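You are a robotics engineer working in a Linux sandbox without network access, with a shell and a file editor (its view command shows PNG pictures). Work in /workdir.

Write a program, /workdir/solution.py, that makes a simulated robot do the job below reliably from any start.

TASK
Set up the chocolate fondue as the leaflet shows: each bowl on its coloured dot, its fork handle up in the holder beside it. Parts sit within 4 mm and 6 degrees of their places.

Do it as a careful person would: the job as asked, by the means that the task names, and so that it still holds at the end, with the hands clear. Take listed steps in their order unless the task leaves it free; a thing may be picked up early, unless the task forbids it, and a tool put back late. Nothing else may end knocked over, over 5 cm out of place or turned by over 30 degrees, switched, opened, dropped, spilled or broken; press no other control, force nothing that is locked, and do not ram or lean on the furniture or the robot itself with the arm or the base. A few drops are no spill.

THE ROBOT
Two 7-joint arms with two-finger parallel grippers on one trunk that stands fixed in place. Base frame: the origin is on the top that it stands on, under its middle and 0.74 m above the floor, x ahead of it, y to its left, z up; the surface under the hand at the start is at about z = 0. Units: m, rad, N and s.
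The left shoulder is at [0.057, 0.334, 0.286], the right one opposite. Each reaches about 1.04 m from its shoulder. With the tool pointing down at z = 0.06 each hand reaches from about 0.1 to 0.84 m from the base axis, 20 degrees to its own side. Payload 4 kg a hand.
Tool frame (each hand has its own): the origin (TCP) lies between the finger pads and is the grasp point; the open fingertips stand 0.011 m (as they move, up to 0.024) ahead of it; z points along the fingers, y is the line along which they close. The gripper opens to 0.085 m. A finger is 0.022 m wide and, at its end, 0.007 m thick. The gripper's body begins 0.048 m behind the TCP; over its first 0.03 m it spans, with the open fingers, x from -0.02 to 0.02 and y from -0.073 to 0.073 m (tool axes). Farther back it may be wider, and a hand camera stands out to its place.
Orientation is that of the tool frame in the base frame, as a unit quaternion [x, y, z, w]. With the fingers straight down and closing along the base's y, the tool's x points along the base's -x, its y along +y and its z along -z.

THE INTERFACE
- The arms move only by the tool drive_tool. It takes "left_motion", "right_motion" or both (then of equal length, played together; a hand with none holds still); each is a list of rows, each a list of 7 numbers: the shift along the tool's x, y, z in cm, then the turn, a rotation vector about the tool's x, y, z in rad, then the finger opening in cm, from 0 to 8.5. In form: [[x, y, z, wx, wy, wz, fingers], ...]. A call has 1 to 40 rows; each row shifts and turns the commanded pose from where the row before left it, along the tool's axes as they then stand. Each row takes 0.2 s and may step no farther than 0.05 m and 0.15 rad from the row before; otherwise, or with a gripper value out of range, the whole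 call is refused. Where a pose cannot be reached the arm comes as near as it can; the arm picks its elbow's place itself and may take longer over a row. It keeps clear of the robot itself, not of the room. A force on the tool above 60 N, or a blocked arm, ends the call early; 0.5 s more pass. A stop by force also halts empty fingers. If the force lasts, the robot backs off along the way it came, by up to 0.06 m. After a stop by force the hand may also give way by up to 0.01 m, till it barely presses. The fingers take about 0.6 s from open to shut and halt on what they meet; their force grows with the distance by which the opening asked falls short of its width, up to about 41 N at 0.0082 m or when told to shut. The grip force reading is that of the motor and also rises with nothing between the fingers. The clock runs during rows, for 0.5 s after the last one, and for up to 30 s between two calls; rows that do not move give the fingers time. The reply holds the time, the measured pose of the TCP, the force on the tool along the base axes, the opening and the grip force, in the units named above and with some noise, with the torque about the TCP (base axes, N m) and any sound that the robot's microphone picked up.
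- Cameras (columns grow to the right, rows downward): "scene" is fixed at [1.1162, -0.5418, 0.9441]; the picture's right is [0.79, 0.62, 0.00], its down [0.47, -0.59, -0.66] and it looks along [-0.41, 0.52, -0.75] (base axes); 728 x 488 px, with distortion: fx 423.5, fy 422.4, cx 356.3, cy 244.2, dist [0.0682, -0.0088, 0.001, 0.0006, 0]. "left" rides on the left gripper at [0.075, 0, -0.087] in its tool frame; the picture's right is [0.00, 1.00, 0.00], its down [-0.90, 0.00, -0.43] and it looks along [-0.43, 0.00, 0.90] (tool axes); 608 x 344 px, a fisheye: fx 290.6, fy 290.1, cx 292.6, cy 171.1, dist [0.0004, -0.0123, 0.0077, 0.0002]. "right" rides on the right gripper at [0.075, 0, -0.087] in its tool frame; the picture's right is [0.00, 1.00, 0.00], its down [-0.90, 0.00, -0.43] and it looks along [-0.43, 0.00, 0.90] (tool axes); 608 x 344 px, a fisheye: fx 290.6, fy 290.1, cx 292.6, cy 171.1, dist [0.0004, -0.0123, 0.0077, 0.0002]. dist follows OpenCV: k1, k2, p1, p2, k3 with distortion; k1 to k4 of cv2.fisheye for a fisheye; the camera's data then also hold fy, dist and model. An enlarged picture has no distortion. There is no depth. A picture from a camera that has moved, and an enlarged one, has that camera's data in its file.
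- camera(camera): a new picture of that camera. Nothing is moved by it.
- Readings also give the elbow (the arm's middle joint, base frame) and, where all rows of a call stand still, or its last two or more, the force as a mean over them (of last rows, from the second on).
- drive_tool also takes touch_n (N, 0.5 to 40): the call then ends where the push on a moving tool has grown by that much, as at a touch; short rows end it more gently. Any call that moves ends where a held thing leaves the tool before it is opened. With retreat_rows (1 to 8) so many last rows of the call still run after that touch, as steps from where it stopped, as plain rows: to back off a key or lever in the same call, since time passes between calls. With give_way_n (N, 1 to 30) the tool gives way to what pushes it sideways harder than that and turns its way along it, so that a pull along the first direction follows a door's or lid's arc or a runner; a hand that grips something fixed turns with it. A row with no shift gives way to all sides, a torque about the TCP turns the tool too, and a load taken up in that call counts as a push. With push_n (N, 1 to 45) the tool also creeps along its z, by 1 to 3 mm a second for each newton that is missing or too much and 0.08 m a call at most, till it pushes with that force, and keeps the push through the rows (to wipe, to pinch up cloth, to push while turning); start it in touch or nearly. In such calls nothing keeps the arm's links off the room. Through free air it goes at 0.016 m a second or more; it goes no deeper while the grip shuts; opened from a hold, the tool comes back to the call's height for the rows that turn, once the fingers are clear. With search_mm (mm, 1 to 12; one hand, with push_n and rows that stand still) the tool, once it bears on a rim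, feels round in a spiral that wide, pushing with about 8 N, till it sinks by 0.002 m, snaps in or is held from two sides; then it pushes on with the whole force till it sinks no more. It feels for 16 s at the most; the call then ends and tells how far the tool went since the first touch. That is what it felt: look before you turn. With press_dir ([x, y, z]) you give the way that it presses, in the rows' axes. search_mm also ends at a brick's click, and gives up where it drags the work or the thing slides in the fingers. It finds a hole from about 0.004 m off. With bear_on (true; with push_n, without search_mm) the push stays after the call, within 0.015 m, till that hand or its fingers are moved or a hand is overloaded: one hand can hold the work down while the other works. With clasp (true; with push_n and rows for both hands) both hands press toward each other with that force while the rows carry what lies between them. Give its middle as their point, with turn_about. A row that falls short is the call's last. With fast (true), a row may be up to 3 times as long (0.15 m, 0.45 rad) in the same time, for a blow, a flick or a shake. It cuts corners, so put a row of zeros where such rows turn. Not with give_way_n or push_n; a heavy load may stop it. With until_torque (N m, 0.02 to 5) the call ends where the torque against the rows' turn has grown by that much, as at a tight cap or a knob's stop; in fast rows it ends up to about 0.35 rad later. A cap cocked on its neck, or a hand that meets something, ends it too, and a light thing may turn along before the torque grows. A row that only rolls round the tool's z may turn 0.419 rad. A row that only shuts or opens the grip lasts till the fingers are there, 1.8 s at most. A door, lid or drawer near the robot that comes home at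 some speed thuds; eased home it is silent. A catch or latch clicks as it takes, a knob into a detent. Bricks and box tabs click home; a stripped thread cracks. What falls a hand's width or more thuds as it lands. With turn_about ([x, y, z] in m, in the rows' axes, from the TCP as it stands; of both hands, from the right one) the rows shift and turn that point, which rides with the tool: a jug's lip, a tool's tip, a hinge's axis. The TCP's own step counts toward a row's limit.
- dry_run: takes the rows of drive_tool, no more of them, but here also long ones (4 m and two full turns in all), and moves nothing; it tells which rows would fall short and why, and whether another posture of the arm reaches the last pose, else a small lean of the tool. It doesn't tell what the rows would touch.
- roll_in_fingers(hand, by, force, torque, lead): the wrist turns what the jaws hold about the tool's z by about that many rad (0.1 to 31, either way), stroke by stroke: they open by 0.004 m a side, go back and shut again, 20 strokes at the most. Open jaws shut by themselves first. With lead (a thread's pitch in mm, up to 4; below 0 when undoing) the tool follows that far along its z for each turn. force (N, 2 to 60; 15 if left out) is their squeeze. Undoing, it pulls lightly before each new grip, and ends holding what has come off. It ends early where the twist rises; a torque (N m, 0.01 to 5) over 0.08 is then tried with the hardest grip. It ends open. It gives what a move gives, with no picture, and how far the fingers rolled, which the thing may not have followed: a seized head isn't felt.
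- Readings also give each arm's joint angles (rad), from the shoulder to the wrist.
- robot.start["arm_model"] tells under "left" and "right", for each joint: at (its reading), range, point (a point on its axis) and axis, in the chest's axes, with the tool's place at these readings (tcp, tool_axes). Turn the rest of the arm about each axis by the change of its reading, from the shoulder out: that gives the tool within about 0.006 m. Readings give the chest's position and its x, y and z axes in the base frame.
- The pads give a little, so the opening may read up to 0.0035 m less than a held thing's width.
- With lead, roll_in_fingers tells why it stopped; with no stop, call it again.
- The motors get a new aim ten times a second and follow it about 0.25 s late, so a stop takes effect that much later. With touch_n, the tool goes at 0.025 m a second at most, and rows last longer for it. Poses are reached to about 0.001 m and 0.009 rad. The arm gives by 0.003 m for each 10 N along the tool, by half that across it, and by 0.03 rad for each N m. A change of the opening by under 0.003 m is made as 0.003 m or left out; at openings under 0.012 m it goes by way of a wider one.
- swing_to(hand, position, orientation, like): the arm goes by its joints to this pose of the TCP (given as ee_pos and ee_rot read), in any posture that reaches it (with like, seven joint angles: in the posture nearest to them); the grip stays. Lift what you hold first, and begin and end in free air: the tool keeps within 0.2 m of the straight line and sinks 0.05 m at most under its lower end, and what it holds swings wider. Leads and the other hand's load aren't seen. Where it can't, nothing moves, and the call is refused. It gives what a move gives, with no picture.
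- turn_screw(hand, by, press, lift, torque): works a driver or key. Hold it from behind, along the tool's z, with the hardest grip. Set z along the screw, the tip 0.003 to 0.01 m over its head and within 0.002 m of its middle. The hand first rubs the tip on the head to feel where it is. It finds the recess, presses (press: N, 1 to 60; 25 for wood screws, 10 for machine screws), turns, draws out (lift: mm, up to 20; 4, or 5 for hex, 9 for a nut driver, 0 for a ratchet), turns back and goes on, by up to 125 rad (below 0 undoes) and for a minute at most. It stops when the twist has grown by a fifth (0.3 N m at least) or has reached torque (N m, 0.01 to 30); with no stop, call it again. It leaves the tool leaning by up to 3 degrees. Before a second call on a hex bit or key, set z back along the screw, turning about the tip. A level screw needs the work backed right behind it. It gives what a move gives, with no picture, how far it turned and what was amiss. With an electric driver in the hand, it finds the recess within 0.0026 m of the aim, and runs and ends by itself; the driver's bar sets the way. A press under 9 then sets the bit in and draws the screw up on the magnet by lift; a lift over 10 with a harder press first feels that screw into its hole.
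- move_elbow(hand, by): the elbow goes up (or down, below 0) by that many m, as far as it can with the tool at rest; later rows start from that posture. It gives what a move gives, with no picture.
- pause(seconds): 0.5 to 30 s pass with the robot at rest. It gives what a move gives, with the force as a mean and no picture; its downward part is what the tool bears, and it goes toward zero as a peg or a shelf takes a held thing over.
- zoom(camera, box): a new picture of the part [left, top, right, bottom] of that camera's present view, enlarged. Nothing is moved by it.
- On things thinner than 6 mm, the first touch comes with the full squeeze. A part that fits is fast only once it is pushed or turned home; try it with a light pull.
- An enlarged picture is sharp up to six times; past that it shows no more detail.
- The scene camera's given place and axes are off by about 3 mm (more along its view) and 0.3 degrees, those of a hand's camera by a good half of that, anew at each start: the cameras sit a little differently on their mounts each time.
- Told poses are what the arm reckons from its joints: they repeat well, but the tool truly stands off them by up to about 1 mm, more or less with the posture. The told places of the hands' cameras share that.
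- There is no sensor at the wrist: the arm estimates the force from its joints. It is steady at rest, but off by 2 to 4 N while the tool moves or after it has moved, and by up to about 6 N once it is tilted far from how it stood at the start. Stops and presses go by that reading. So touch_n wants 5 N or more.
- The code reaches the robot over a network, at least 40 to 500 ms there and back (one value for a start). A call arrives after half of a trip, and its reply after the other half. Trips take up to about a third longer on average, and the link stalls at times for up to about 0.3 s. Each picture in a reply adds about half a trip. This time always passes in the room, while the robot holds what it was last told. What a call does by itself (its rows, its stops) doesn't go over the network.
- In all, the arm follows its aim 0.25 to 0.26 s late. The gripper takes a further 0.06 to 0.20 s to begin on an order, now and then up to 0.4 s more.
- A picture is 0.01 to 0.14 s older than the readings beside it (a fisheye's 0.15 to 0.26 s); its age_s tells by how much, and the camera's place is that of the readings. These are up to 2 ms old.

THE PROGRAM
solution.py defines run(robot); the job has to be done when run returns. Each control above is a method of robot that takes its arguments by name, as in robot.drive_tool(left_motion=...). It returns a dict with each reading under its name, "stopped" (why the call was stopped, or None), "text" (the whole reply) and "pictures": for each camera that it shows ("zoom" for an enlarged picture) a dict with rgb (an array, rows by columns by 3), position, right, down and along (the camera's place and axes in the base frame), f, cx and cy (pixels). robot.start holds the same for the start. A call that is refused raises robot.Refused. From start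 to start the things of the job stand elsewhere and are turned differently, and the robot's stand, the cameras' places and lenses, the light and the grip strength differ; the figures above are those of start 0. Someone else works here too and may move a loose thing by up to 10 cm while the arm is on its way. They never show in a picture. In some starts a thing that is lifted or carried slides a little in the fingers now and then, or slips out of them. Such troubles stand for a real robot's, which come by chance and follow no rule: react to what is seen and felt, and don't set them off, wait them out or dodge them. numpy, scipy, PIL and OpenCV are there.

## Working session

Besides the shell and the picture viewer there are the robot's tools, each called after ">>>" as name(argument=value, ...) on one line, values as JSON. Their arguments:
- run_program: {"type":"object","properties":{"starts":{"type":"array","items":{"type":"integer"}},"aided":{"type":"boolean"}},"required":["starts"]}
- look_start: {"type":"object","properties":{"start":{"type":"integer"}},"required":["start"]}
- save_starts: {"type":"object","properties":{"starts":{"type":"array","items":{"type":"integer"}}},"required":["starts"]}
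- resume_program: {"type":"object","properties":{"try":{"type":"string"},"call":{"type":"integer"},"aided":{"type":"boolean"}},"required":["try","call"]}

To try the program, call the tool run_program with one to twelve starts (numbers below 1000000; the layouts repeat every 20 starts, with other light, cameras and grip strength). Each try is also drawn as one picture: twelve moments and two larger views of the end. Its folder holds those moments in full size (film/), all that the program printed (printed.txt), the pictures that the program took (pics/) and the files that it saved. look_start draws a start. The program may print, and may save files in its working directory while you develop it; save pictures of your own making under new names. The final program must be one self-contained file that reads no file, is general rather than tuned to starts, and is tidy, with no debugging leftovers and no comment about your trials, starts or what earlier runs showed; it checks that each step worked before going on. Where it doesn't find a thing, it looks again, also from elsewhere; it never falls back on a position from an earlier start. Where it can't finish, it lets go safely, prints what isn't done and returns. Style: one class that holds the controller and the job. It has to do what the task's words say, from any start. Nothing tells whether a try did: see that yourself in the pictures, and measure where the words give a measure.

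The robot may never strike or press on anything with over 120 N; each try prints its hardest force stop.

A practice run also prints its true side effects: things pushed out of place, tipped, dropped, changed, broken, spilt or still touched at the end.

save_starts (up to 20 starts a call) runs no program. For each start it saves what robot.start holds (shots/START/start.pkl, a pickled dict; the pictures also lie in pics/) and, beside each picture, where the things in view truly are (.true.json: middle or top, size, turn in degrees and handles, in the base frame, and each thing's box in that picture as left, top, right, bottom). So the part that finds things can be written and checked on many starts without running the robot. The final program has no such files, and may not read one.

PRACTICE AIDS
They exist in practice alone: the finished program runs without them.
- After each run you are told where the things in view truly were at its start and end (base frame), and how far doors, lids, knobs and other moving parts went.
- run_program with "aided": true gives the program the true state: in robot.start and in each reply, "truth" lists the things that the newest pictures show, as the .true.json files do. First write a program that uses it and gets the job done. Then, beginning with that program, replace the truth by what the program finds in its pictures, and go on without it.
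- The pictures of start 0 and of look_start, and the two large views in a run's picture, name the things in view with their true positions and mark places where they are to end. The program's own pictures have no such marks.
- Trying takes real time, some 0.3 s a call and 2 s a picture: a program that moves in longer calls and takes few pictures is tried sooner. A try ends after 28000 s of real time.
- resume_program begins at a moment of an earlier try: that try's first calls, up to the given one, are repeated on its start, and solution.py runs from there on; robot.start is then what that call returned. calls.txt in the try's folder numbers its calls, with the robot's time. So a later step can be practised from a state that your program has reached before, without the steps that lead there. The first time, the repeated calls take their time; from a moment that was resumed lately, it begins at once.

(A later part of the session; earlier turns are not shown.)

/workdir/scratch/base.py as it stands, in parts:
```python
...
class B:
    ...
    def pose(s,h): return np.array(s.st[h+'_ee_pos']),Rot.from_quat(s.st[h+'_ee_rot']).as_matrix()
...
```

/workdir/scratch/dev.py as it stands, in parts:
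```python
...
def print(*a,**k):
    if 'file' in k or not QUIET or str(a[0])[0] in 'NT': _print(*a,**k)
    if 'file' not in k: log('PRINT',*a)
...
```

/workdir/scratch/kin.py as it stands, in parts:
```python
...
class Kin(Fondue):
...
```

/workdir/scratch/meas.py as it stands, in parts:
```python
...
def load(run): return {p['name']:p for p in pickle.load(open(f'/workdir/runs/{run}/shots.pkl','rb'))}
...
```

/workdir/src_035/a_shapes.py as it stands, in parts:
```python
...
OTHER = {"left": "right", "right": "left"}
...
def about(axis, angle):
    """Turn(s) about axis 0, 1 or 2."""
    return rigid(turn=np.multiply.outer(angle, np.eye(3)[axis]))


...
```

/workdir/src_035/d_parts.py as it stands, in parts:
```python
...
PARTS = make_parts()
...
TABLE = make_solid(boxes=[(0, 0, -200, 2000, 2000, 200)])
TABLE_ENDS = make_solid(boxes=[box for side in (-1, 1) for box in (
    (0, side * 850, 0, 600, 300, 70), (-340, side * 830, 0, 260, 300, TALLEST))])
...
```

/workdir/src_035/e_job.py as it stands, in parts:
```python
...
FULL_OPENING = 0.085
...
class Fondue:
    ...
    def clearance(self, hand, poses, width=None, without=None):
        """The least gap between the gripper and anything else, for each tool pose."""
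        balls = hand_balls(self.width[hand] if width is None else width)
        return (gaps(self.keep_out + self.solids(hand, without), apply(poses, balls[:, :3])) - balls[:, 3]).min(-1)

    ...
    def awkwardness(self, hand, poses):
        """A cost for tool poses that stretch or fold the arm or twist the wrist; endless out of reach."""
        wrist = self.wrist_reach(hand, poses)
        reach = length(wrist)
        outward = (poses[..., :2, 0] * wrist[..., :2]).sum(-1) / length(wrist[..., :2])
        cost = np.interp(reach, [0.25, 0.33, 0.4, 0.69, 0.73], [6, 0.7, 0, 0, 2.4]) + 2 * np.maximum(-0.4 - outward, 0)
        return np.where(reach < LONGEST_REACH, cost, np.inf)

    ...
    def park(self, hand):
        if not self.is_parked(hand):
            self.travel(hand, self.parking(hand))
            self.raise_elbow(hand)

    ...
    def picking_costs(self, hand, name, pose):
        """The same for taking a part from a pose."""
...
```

View /workdir/scratch/a.png

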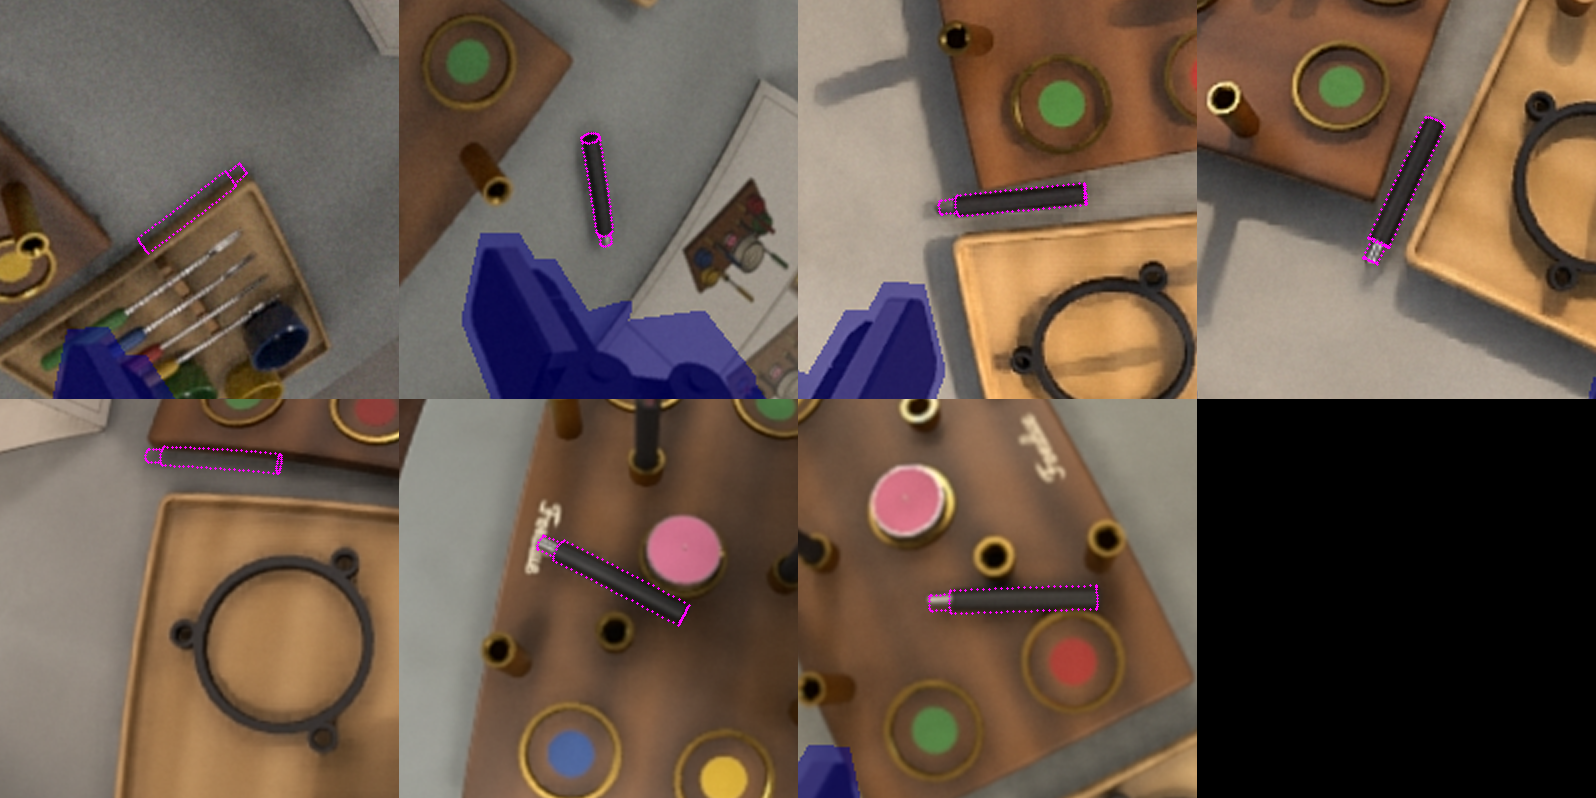

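```bash
cd /workdir/scratch && cat > t.py <<'E'
from rep import *
G=pickle.load(open('nr.pkl','rb'))
def mk(g):
    run,n,name,mi=g['c']; k=Kin(n,False); k.hands=''; k.pose=dict(g['pose']); k.true=dict(k.pose); b=k.pose['board']; k.row=b@about(2,np.pi*(b[:3,0]@b[:3,3]<0)); k.keep_out=[(TABLE,np.eye(4)),(TABLE_ENDS,k.row)]
    return k,name
if __name__=='__main__':
  np.set_printoptions(linewidth=200,suppress=True)
  for i in (1,3,5,6):
    k,name=mk(G[i]); part=PARTS[name]; print(G[i]['c'],'board z',round(k.pose['board'][2,3],4),{n:np.round(p[:3,3]*1000).tolist() for n,p in k.pose.items() if 'leg' in n})
    h='right'; k.park(OTHER[h])
    moves,cost=k.picking_costs(h,name,k.pose[name]); print(np.round(cost.min(0)[4:],1))
    picks=moves[:,:,2]; ok=(abs(picks[...,2,1])<.55)&(picks[...,2,2]<-.55)
    g=np.where(ok,k.clearance(h,moves,part['opening'],name).min(-1),-1); print('gap',np.round(g.max(0)[4:]*1000,1))
    t=g.argmax(0); s=np.arange(len(t)); print('hov',np.round(k.clearance(h,moves[t,s,0],FULL_OPENING)[4:]*1000)); print('awk',np.round(k.awkwardness(h,moves[t,s]).max(-1)[4:],1))
E
OMP_NUM_THREADS=1 python3 t.py
```

```text
('034_start12', 12, 'leg 2', 749) board z -0.0001 {'leg 3': [641.0, -209.0, 5.0], 'leg 1': [636.0, 565.0, 28.0], 'leg 2': [430.0, -94.0, 6.0]}
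[8.9 8.5 inf inf 6.9 7.3 8.9 8.5 inf inf 6.9 7.3 8.9 8.4 8.1 inf 6.8 7.3 8.8 8.4 8.  inf 6.8 7.2]
gap [  1.6   1.8  -2.6 -13.8   1.8   1.6   1.7   1.8   1.8  -7.2   1.8   1.7   1.8   1.9   1.9  -6.3   1.9   1.8   1.8   2.    2.   -2.4   2.    1.8]
hov [25. 25. 19. -7. 17. 25. 25. 25.  2. -3. 25. 25. 25. 25. 11.  6. 25. 25. 25. 25. 22.  7. 25. 25.]
awk [0. 0. 0. 0. 0. 0. 0. 0. 0. 0. 0. 0. 0. 0. 0. 0. 0. 0. 0. 0. 0. 0. 0. 0.]
('034_start28', 28, 'leg 2', 591) board z 0.0001 {'leg 3': [342.0, -207.0, 5.0], 'leg 1': [326.0, -63.0, 6.0], 'leg 2': [326.0, -65.0, 5.0]}
[inf inf inf inf inf inf inf inf inf inf inf inf inf inf inf inf inf inf inf inf inf inf inf inf]
gap [ -3.1  -3.   -5.8 -13.5  -3.   -3.1  -7.2  -6.3  -5.4 -10.7  -6.3  -7.2  -7.   -7.   -7.1  -7.1  -7.   -7.   -6.3  -6.3  -6.4  -6.4  -6.3  -6.3]
hov [ 19.  25.   6.  -8.  25.  19.  25.  25.  13. -11.  25.  25.  25.  25.  21.  -1.  25.  25.  25.  25.  25.  15.  25.  25.]
awk [0.  0.  0.5 0.  0.  0.  2.3 0.8 0.5 0.1 0.4 2.3 2.6 0.9 0.5 0.  0.5 2.6 2.8 0.9 0.5 0.  0.6 2.8]
('034_start13', 13, 'leg 3', 359) board z -0.0002 {'leg 1': [581.0, 0.0, 18.0], 'leg 2': [666.0, -48.0, 18.0], 'leg 3': [632.0, 32.0, 24.0]}
[inf inf inf inf inf inf inf inf inf inf inf inf inf inf inf inf inf inf inf inf inf inf inf inf]
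gap [-7.1  2.7 -1.6 -1.6  2.7 -7.1 -9.1 -2.9  0.2  0.2 -2.9 -9.1 -4.5 -8.4 -1.8 -1.8 -8.4 -4.5 -6.  -5.6 -7.8 -7.8 -5.6 -6. ]
hov [ 9. 25. 25. 25. 25.  9. 11. 13. 23. 23. 13. 11. 25. 11. 22. 22. 11. 25. 25. 18. 17. 17. 18. 25.]
awk [inf inf inf inf inf inf inf inf inf inf inf inf inf inf inf inf inf inf inf inf inf inf inf inf]
('034_start5', 5, 'leg 2', 300) board z 0.0002 {'leg 3': [620.0, -264.0, 4.0], 'leg 1': [414.0, 3.0, 19.0], 'leg 2': [529.0, -95.0, 23.0]}
[inf inf inf inf inf inf inf inf inf inf inf inf inf inf inf inf inf inf inf inf inf inf inf inf]
gap [-3.2 -1.7 -7.7 -7.7 -1.7 -3.2 -4.5 -4.7 -3.  -3.  -4.7 -4.5 -4.2 -4.  -5.  -5.  -4.  -4.2 -3.  -2.5 -2.3 -2.3 -2.5 -3. ]
hov [25. 25. -4. -4. 25. 25. 25. 25.  4.  4. 25. 25. 25. 25. 10. 10. 25. 25. 25. 25. 12. 12. 25. 25.]
awk [0.  0.  0.4 0.4 0.  0.2 0.  0.4 0.4 0.4 0.4 0.1 0.  0.3 0.4 0.4 0.3 0.2 0.  0.  0.  0.  0.  0.1]
```

```bash
cd /workdir && ls && cmp solution.py scratch/solution_035.py && echo same && wc -l solution.py src/*.py && diff -r src src_035 && echo srcsame
```

```text
build.py
pics
runs
scratch
shots
solution.py
src
src_024
src_026
src_027b
src_028a
src_030
src_031
src_033
src_035
start0
same
  1720 solution.py
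   255 src/a_shapes.py
   287 src/b_vision.py
   221 src/c_body.py
    87 src/d_parts.py
   870 src/e_job.py
  3440 total
srcsame
```

```bash
cd /workdir && cat src/d_parts.py && cat src/c_body.py
```

```text
Run 026 (19,6,18 aided): 3/3 fine, forks truly 1.6-3.4 mm (my measure ~0.5 mm higher). Tries may run in parallel (3 in 15 min).
Run 027 unaided: 100,122,144,165 OK; 23 and 28 (layouts 3, 8: whole table turned -45 deg, pot tray close to the robot) FAILED ("no room to grip" tealight/ring, leg 2 missed socket).
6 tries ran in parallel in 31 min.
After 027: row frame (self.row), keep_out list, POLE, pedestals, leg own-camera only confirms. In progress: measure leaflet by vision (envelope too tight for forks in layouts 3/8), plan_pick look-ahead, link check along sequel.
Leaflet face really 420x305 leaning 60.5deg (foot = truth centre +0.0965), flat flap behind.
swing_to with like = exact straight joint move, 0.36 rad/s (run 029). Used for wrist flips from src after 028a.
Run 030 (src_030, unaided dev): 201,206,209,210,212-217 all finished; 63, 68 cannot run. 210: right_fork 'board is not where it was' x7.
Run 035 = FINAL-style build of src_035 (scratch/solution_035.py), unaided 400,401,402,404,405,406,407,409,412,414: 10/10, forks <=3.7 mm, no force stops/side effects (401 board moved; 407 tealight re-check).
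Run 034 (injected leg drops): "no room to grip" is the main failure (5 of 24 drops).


# ---------------------------------------------------------------- the parts and their places

def grip(height, ahead, lean=0.0, offset=0.0, bearing=0.0, flip=0.0):
    """A tool pose in a part's axes; the pads touch at a height and offset, so many mm ahead of the TCP."""
    touch = about(2, bearing) @ rigid([0, offset * MM, height * MM]) @ about(2, flip)
    return touch @ DOWN @ about(1, lean) @ along(2, -ahead * MM)


def lying_grip(height, past, lean, width, **more):
    """A grip on a lying part, with the fingertips so many mm below its axis."""
    slant = abs(np.pi / 2 - abs(lean))
    return grip(height, fingertip(width * MM) / MM - (past - 11 * np.sin(slant)) / np.cos(slant), lean, **more)


def make_part(shape, place, depth, width, opening, grips, squeeze=0, turns=24, needs=()):
    """A part with its place on the board, how deep it goes in there, and its grips, each with a cost."""
    return dict(shape=shape, place=rigid(np.multiply(place, MM)), depth=depth * MM, width=width * MM,
                opening=opening * MM, squeeze=squeeze * MM, turns=about(2, full_turn(turns)), needs=needs,
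                grips=np.array([pose for pose, _ in grips]), costs=np.array([cost for _, cost in grips]),
                balls=tube_balls(shape["tubes"]))


def make_parts():
    """The parts in the leaflet's order."""
    slants, flips = (-1.5, -1.15, -0.8, 0.8, 1.15, 1.5), (0, np.pi)
    parts = {"tealight": make_part(
        TEALIGHT, (0, 0, BOARD_TOP), 6, 37.5, 52, squeeze=32, grips=[(grip(12, 18.5), 0)]
        + [(grip(12, 20, lean), 1) for lean in (-0.17, 0.17)] + [(lying_grip(13, 4, lean, 38), 4) for lean in slants])}
    legs = ["leg 1", "leg 2", "leg 3"]
    for name, at in zip(legs, SOCKETS):
        parts[name] = make_part(
            LEG, (*at, BOARD_TOP), 16, 12, 21, grips=[(grip(62, 11, lean), 3 * abs(lean)) for lean in (0, -0.17, 0.17, -0.35)]
            + [(lying_grip(height, 4, lean, 12), 4 + abs(lean - 0.8)) for height in (66, 52, 38, 20) for lean in slants])
    parts["ring"] = make_part(
        RING, (0, 0, 93), 12, 7.3, 26, turns=3, needs=legs, grips=[
            (grip(5, 20.5, lean, 44.6, np.radians(bearing - 90), flip), 6 * abs(lean) + abs(bearing) / 50)
            for bearing in (-22.5, -7.5, 7.5, 22.5) for flip in flips for lean in (0, -0.1, 0.1)])
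    parts["pot"] = make_part(
        POT, (0, 0, 74), 28, 9, 28, needs=["ring"],
        grips=[(grip(50, 12, lean, 44, 0, flip), 8 * abs(lean)) for flip in flips for lean in (0, -0.17, 0.17)]
        + [(lying_grip(54, 10, lean, 9, offset=44, flip=flip), 4) for lean in slants for flip in flips])
    for colour, at in DOTS.items():
        parts[colour + " bowl"] = make_part(
            bowl_shape(colour), (*at, BOARD_TOP), 5, 56, 68, squeeze=49,
            grips=[(grip(24, 9, lean), 2 * abs(lean)) for lean in (0, -0.17, 0.17, -0.35)]
            + [(lying_grip(24, 9, lean, 56), 4) for lean in slants])
    for colour, at in HOLDERS.items():
        parts[colour + " fork"] = make_part(
            fork_shape(colour), (*at, BOARD_TOP), 45, 11.7, 18, turns=48,
            grips=[(lying_grip(height, 5.5, np.pi / 2 - slant, 12), 2 * abs(slant - 0.07) + 3 * (abs(slant) > 0.2) + (161 - height) / 40)
                   for height in (161, 140, 120) for slant in (-0.7, -0.3, -0.12, 0, 0.12, 0.3, 0.5, 0.85)])
    return parts


PARTS = make_parts()
FORKS = [colour + " fork" for colour in HOLDERS]
SHAPES = {"board": BOARD, "leaflet": LEAFLET, "pot tray": POT_TRAY, "fork tray": FORK_TRAY,
          **{name: part["shape"] for name, part in PARTS.items()}}
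KITS = {"right": ["pot tray", *list(PARTS)[:6]], "left": ["fork tray", *list(PARTS)[6:]]}

# A fork has play in its holder. Left alone, it leans by 7 degrees toward a flat side of its head, with its
# foot against the opposite wall. Eased over to that wall, it stays upright.
FORK_FACING = -0.26      # the flat side's heading, from that of the fingers that took the fork from its rests
FORK_LEANING = 17 * MM   # how far the handle stands from the holder's axis when it leans
FORK_UPRIGHT = 3.2 * MM  # and how far to the other side it is eased


def fork_moves(goals, foot):
    """From tool poses that hold a fork upright: where it is let go leaning, and where the push begins and ends."""
    ahead = heading(goals[..., :3, 2])
    leaning = rigid(foot + 1.5 * MM * ahead, 0.087 * np.cross(ahead, [0, 0, 1])) @ rigid(-foot) @ goals
    square = rigid(foot, [0, 0, FORK_FACING]) @ rigid(-foot) @ goals
    square[..., 2, 3] = foot[2] + 155 * MM
    facing = heading(square[..., :3, 2])
    return leaning, *(rigid((shift - 11.5 * MM) * facing) @ square for shift in (-FORK_LEANING - 7 * MM, FORK_UPRIGHT))


# Room that is kept free. The trays and the board stand in a row; its axes are the board's, with x away from the robot.
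# Other people's things lie at the table's ends. All of the room behind the board is shunned until the leaflet is seen.
TALLEST = 272
TABLE = make_solid(boxes=[(0, 0, -200, 2000, 2000, 200)])
TABLE_ENDS = make_solid(boxes=[box for side in (-1, 1) for box in (
    (0, side * 850, 0, 600, 300, 70), (-340, side * 830, 0, 260, 300, TALLEST))])
BACKDROP = make_solid(boxes=[(-0.57 * back, 0, -20 - back, 155, 330, 20) for back in (0, 40, 80)])
POLE = make_solid([(0, 0, 0, 25, 0, 1000), (0, 0, 0, 70, 0, 140)])


# ---------------------------------------------------------------- the robot's body

def fingertip(width):
    """How far the fingertips stand ahead of the TCP at an opening."""
    return 0.024 - 0.013 * (max(width - 0.01, 0) / 0.075) ** 2


def hand_blocks(width):
    """Corner points of the pieces of the gripper that its own camera sees, in the tool's axes."""
    half, tip = width / 2 / MM, fingertip(width) / MM
    joint = (58 + 0.2 * half, -62 - 0.5 * half)
    pieces = [(11.5, [(half, tip), (half + 7.5, tip), (half, tip - 39), (half + 7.5, tip - 39)]),
              (8.0, [(half + 7, tip - 6), (half + 15, tip - 6), (half + 7, tip - 39), (half + 15, tip - 39)]),
              (15.0, [(half + 3, tip - 37), (half + 34, tip - 37), (half + 34, tip - 55), (half + 3, tip - 52)]),
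              (20.0, [(half + 1.5, tip - 40), (half + 14, tip - 37), (20, -76), (7, -76)]),
              (15.0, [(half + 17, tip - 46), (half + 34, tip - 42), (joint[0] + 9, joint[1]), (joint[0] - 12, joint[1])]),
              (16.0, [(0, -47), (24, -47), (42, -75), (0, -75)])]
    return [np.array([[x, side * y, z] for x in (-deep, deep) for y, z in corners]) * MM
            for deep, corners in pieces for side in (-1, 1)]


def hand_mask(view, width, mount):
    """Which pixels of a hand camera's picture the gripper leaves free."""
    hidden = np.zeros(view["rgb"].shape[:2], np.uint8)
    for block in hand_blocks(width):
        corners = np.clip(pixels(view, apply(invert(mount), block)), -3000, 3000).astype(np.int32)
        cv2.fillConvexPoly(hidden, cv2.convexHull(corners), 1)
    return cv2.dilate(hidden, np.ones((5, 5), np.uint8)) == 0


def hand_boxes(width):
    """The gripper as boxes in the tool's axes, in millimetres."""
    half, tip = width / 2 / MM, fingertip(width) / MM
    joint = -74 - 0.5 * half
    fingers = [(half + 3.6, tip - 19.5, 11, 3.6, 19.5), (half + 10.5, tip - 23, 8, 3.7, 16),
               (half + 18.5, tip - 46, 15, 15.5, 9), (50 + 0.25 * half, (joint + tip - 44) / 2, 16, 16, (tip - 44 - joint) / 2)]
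    return np.array([(0, side * y, z, *sizes) for y, z, *sizes in fingers for side in (-1, 1)]
                    + [(0, 0, -66, 20, 40, 18), (0, 0, -108, 36, 40, 30), (-42, 0, -98, 12, 19, 19),
                       (66, 0, -96, 32, 22, 16), (20, 0, -150, 59, 42, 13)], float)


def box_balls(boxes):
    """Balls (centre and radius) that fill boxes."""
    balls = []
    for centre, half in zip(boxes[:, :3], boxes[:, 3:]):
        r = half.min()
        ticks = [np.linspace(r - h, h - r, int(np.ceil(1.3 * (h - r) / r)) + 1) for h in half]
        for places, radius in ((ticks, r), ([(0.15 * r - h, h - 0.15 * r) for h in half], 0.15 * r)):
            points = centre + np.stack(np.meshgrid(*places), -1).reshape(-1, 3)
            balls.append(np.c_[points, np.full(len(points), radius)])
    return np.vstack(balls)


def hand_balls(width):
    """Balls that fill the gripper and the wrist behind it."""
    return np.vstack([box_balls(hand_boxes(width)), np.c_[rod(-205, -325, 5), np.full(5, 45)]]) * MM


def tube_balls(tubes):
    """Balls that line the outside of tubes."""
    balls = []
    for x, y, _, outer, low, high in tubes:
        r = min(outer, (high - low) / 2, 8 * MM)
        for z in np.linspace(low + r, high - r, int(np.ceil((high - low - 2 * r) / max(1.5 * r, 6 * MM))) + 1):
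            points = circle(outer - r, z, int(4 * (outer - r) / r) + 1, x, y)
            balls.append(np.c_[points, np.full(len(points), r)])
    return np.vstack(balls)


def gaps(solids, points, most=0.07):
    """The distance of points from the nearest of the solids, each a shape and its pose; below 0 inside."""
    flat = points.reshape(-1, 3)
    least = np.full(len(flat), most)
    for solid, pose in solids:
        local = apply(invert(pose), flat)
        near = np.flatnonzero(((local > solid["low"] - most) & (local < solid["high"] + most)).all(1))
        local = local[near]
        beyond = [abs(local - box[:3]) - box[3:] for box in solid["boxes"]]
        for x, y, inner, outer, low, high in solid["tubes"]:
            r = np.hypot(local[:, 0] - x, local[:, 1] - y)
            beyond.append(np.stack([np.maximum(r - outer, inner - r) if inner else r - outer,
                                    np.maximum(local[:, 2] - high, low - local[:, 2])], 1))
        for out in beyond:
            least[near] = np.minimum(least[near], length(np.maximum(out, 0)) + np.minimum(out.max(1), 0))
    return least.reshape(points.shape[:-1])


def make_arm(model, chest):
    """An arm's joints in the base frame, each as a twist, from the robot's own model."""
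    points, axes = apply(chest, np.array(model["point"])), np.array(model["axis"]) @ chest[:3, :3].T
    axes /= length(axes)[:, None]
    twists = np.zeros((7, 4, 4))
    twists[:, :3, :3] = np.cross(np.eye(3), axes[:, None])
    twists[:, :3, 3] = np.cross(points, axes)
    return dict(at=np.array(model["at"]), limits=np.array(model["range"]), points=points, axes=axes, twists=twists,
                tool=chest @ axes_pose(model["tcp"], model["tool_axes"]))


def forward(arm, angles):
    """The tool's pose and the joints' points and axes, for rows of joint angles."""
    turns = (angles - arm["at"])[..., None, None]
    steps = np.eye(4) + np.sin(turns) * arm["twists"] + (1 - np.cos(turns)) * (arm["twists"] @ arm["twists"])
    for joint in range(1, 7):
        steps[:, joint] = steps[:, joint - 1] @ steps[:, joint]
    points = np.einsum("njab,jb->nja", steps[..., :3, :3], arm["points"]) + steps[..., :3, 3]
    return steps[:, 6] @ arm["tool"], points, np.einsum("njab,jb->nja", steps[..., :3, :3], arm["axes"])


def least_change(slopes, miss):
    """The smallest step of the joints toward closing a miss."""
    square = slopes.transpose(0, 2, 1) @ slopes + 1e-5 * np.eye(miss.shape[1])
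    step = (slopes @ np.linalg.solve(square, miss[..., None]))[..., 0]
    return step * 0.5 / np.maximum(length(step), 0.5)[:, None]


def approach(arm, angles, pose):
    """One step of rows of joint angles toward a tool pose, and how far off they were."""
    tool, points, axes = forward(arm, angles)
    slopes = np.concatenate([np.cross(axes, tool[:, None, :3, 3] - points), 0.3 * axes], 2)
    miss = np.c_[pose[..., :3, 3] - tool[:, :3, 3], 0.3 * turn_of(pose @ invert(tool))]
    return angles + least_change(slopes, miss), length(miss)


def follow(arm, angles, path, spare=0.1):
    """The joint angles along a path of tool poses; None if the arm cannot follow with so much to spare."""
    angles, trail = np.array([angles], float), []
    least = min(slack(arm, angles)[0] - 0.02, spare)
    for pose in path:
        for _ in range(3):
            angles, miss = approach(arm, angles, pose)
        if miss[0] > 2 * MM or slack(arm, angles)[0] < least:
            return None
        trail.append(angles[0])
    return np.array(trail)


def postures(arm, pose):
    """The easiest joint angles that reach a tool pose, for each of the wrist's two ways."""
    angles = np.array([[0, 0.8, elbow, 1.5, twist, bend, roll] for elbow in (-0.5, 0.5) for twist in (-1.3, 0, 1.3)
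                       for bend in (-1.3, 1.3) for roll in (-1.8, 0, 1.8)])
    for _ in range(18):
        angles, miss = approach(arm, wrap(angles), pose)
    angles = angles[(miss < MM) & (slack(arm, angles) > 0.1) & (angles[:, 1] > 0) & (strain(angles) < 1)]
    angles = angles[np.argsort(strain(angles))]
    return angles[np.sort(np.unique(angles[:, 5] > 0, return_index=True)[1])]


def strain(angles):
    """Over 1 where the elbow has dropped far to a side, or the wrist is near an end of its travel."""
    return (abs(angles[..., [2, 4, 5, 6]]) / [1.15, 2.3, 1.85, 2.75]).max(-1)


def slack(arm, angles):
    """How far joint angles are from the nearest limit; a straight elbow counts as one."""
    room = np.minimum(angles - arm["limits"][:, 0], arm["limits"][:, 1] - angles).min(1)
    return np.minimum(room, angles[:, 3] - 0.2)


def links(arm, angles):
    """The arm's corners from its foot to the gripper, and points along it from the middle of the upper arm on."""
    tool, points, _ = forward(arm, angles)
    points[:, 0, 2], points[:, 6] = 0, tool[:, :3, 3] - 0.18 * tool[:, :3, 2]
    corners, shares = points[:, [0, 1, 2, 3, 5, 6]], np.linspace(0, 1, 7)[:, None, None, None]
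    return corners, np.concatenate(corners[:, 2:-1] * (1 - shares) + corners[:, 3:] * shares, 1)


def drawn_back(poses):
    """Where a tool goes after letting go: back along its fingers if it is level, else up."""
    level = poses[..., 2:3, 2:3] > -0.5
    return np.where(level, poses @ along(2, -0.03), along(2, 0.045) @ poses)


def eased(size):
    """The shares of a way, so many rows long, that are done after each row, with a gentle start and end."""
    rows = np.arange(int(np.ceil(size + 1.8)) if size > 0.3 else 1)
    steps = np.minimum(0.3 + 0.5 * np.minimum(rows, rows[::-1]), 1)
    return np.cumsum(steps) / steps.sum()


def stretch(a, b, pace, long_way=False):
    """Tool poses, one a row, straight from a to b; the tool may spin the long way round."""
    leans = [lean_of(pose[:3, 2]) for pose in (a, b)]
    first, last = (turn_of(rigid(turn=-lean) @ pose @ DOWN)[2] for lean, pose in zip(leans, (a, b)))
    spin = wrap(last - first)
    spin -= 2 * np.pi * np.sign(spin) * long_way
    shift = b[:3, 3] - a[:3, 3]
    shares = eased(max(length(shift) / pace, (abs(spin) + length(leans[1] - leans[0])) / min(0.14, 5 * pace)))[:, None]
    leaned = rigid(a[:3, 3] + shares * shift, leans[0] + shares * (leans[1] - leans[0]))
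    return leaned @ about(2, first + shares[:, 0] * spin) @ DOWN


def swing(arm, angles, posture):
    """Joint angles in a few steps to a posture. Shoulder and elbow keep the TCP near a straight line meanwhile."""
    steps = np.linspace(angles, posture, int(abs(posture - angles).max() / 0.6) + 2)
    line = np.linspace(*forward(arm, steps[[0, -1]])[0][:, :3, 3], len(steps))
    for _ in range(8):
        tool, points, axes = forward(arm, steps)
        slopes = np.cross(axes, tool[:, None, :3, 3] - points) * np.array([1, 1, 0, 1, 0, 0, 0])[:, None]
        steps += least_change(slopes, line - tool[:, :3, 3])
        steps[1:-1, 3] = np.clip(steps[1:-1, 3], 0.4, 2.3)
    return steps[1:]


def is_swing(stage):
    return stage.ndim == 2


def trace(arm, angles, way):
    """The joint angles along a way, whose stages are tool poses or a swing; None if the arm cannot take it."""
    trail = angles[None]
    for stage in way:
        if is_swing(stage):
            more = np.concatenate(np.linspace(np.vstack([trail[-1:], stage[:-1]]), stage, 8, axis=1)[:, 1:])
        else:
            more = follow(arm, trail[-1], stage)
        if more is None:
            return None
        trail = np.vstack([trail, more])
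    return trail
```

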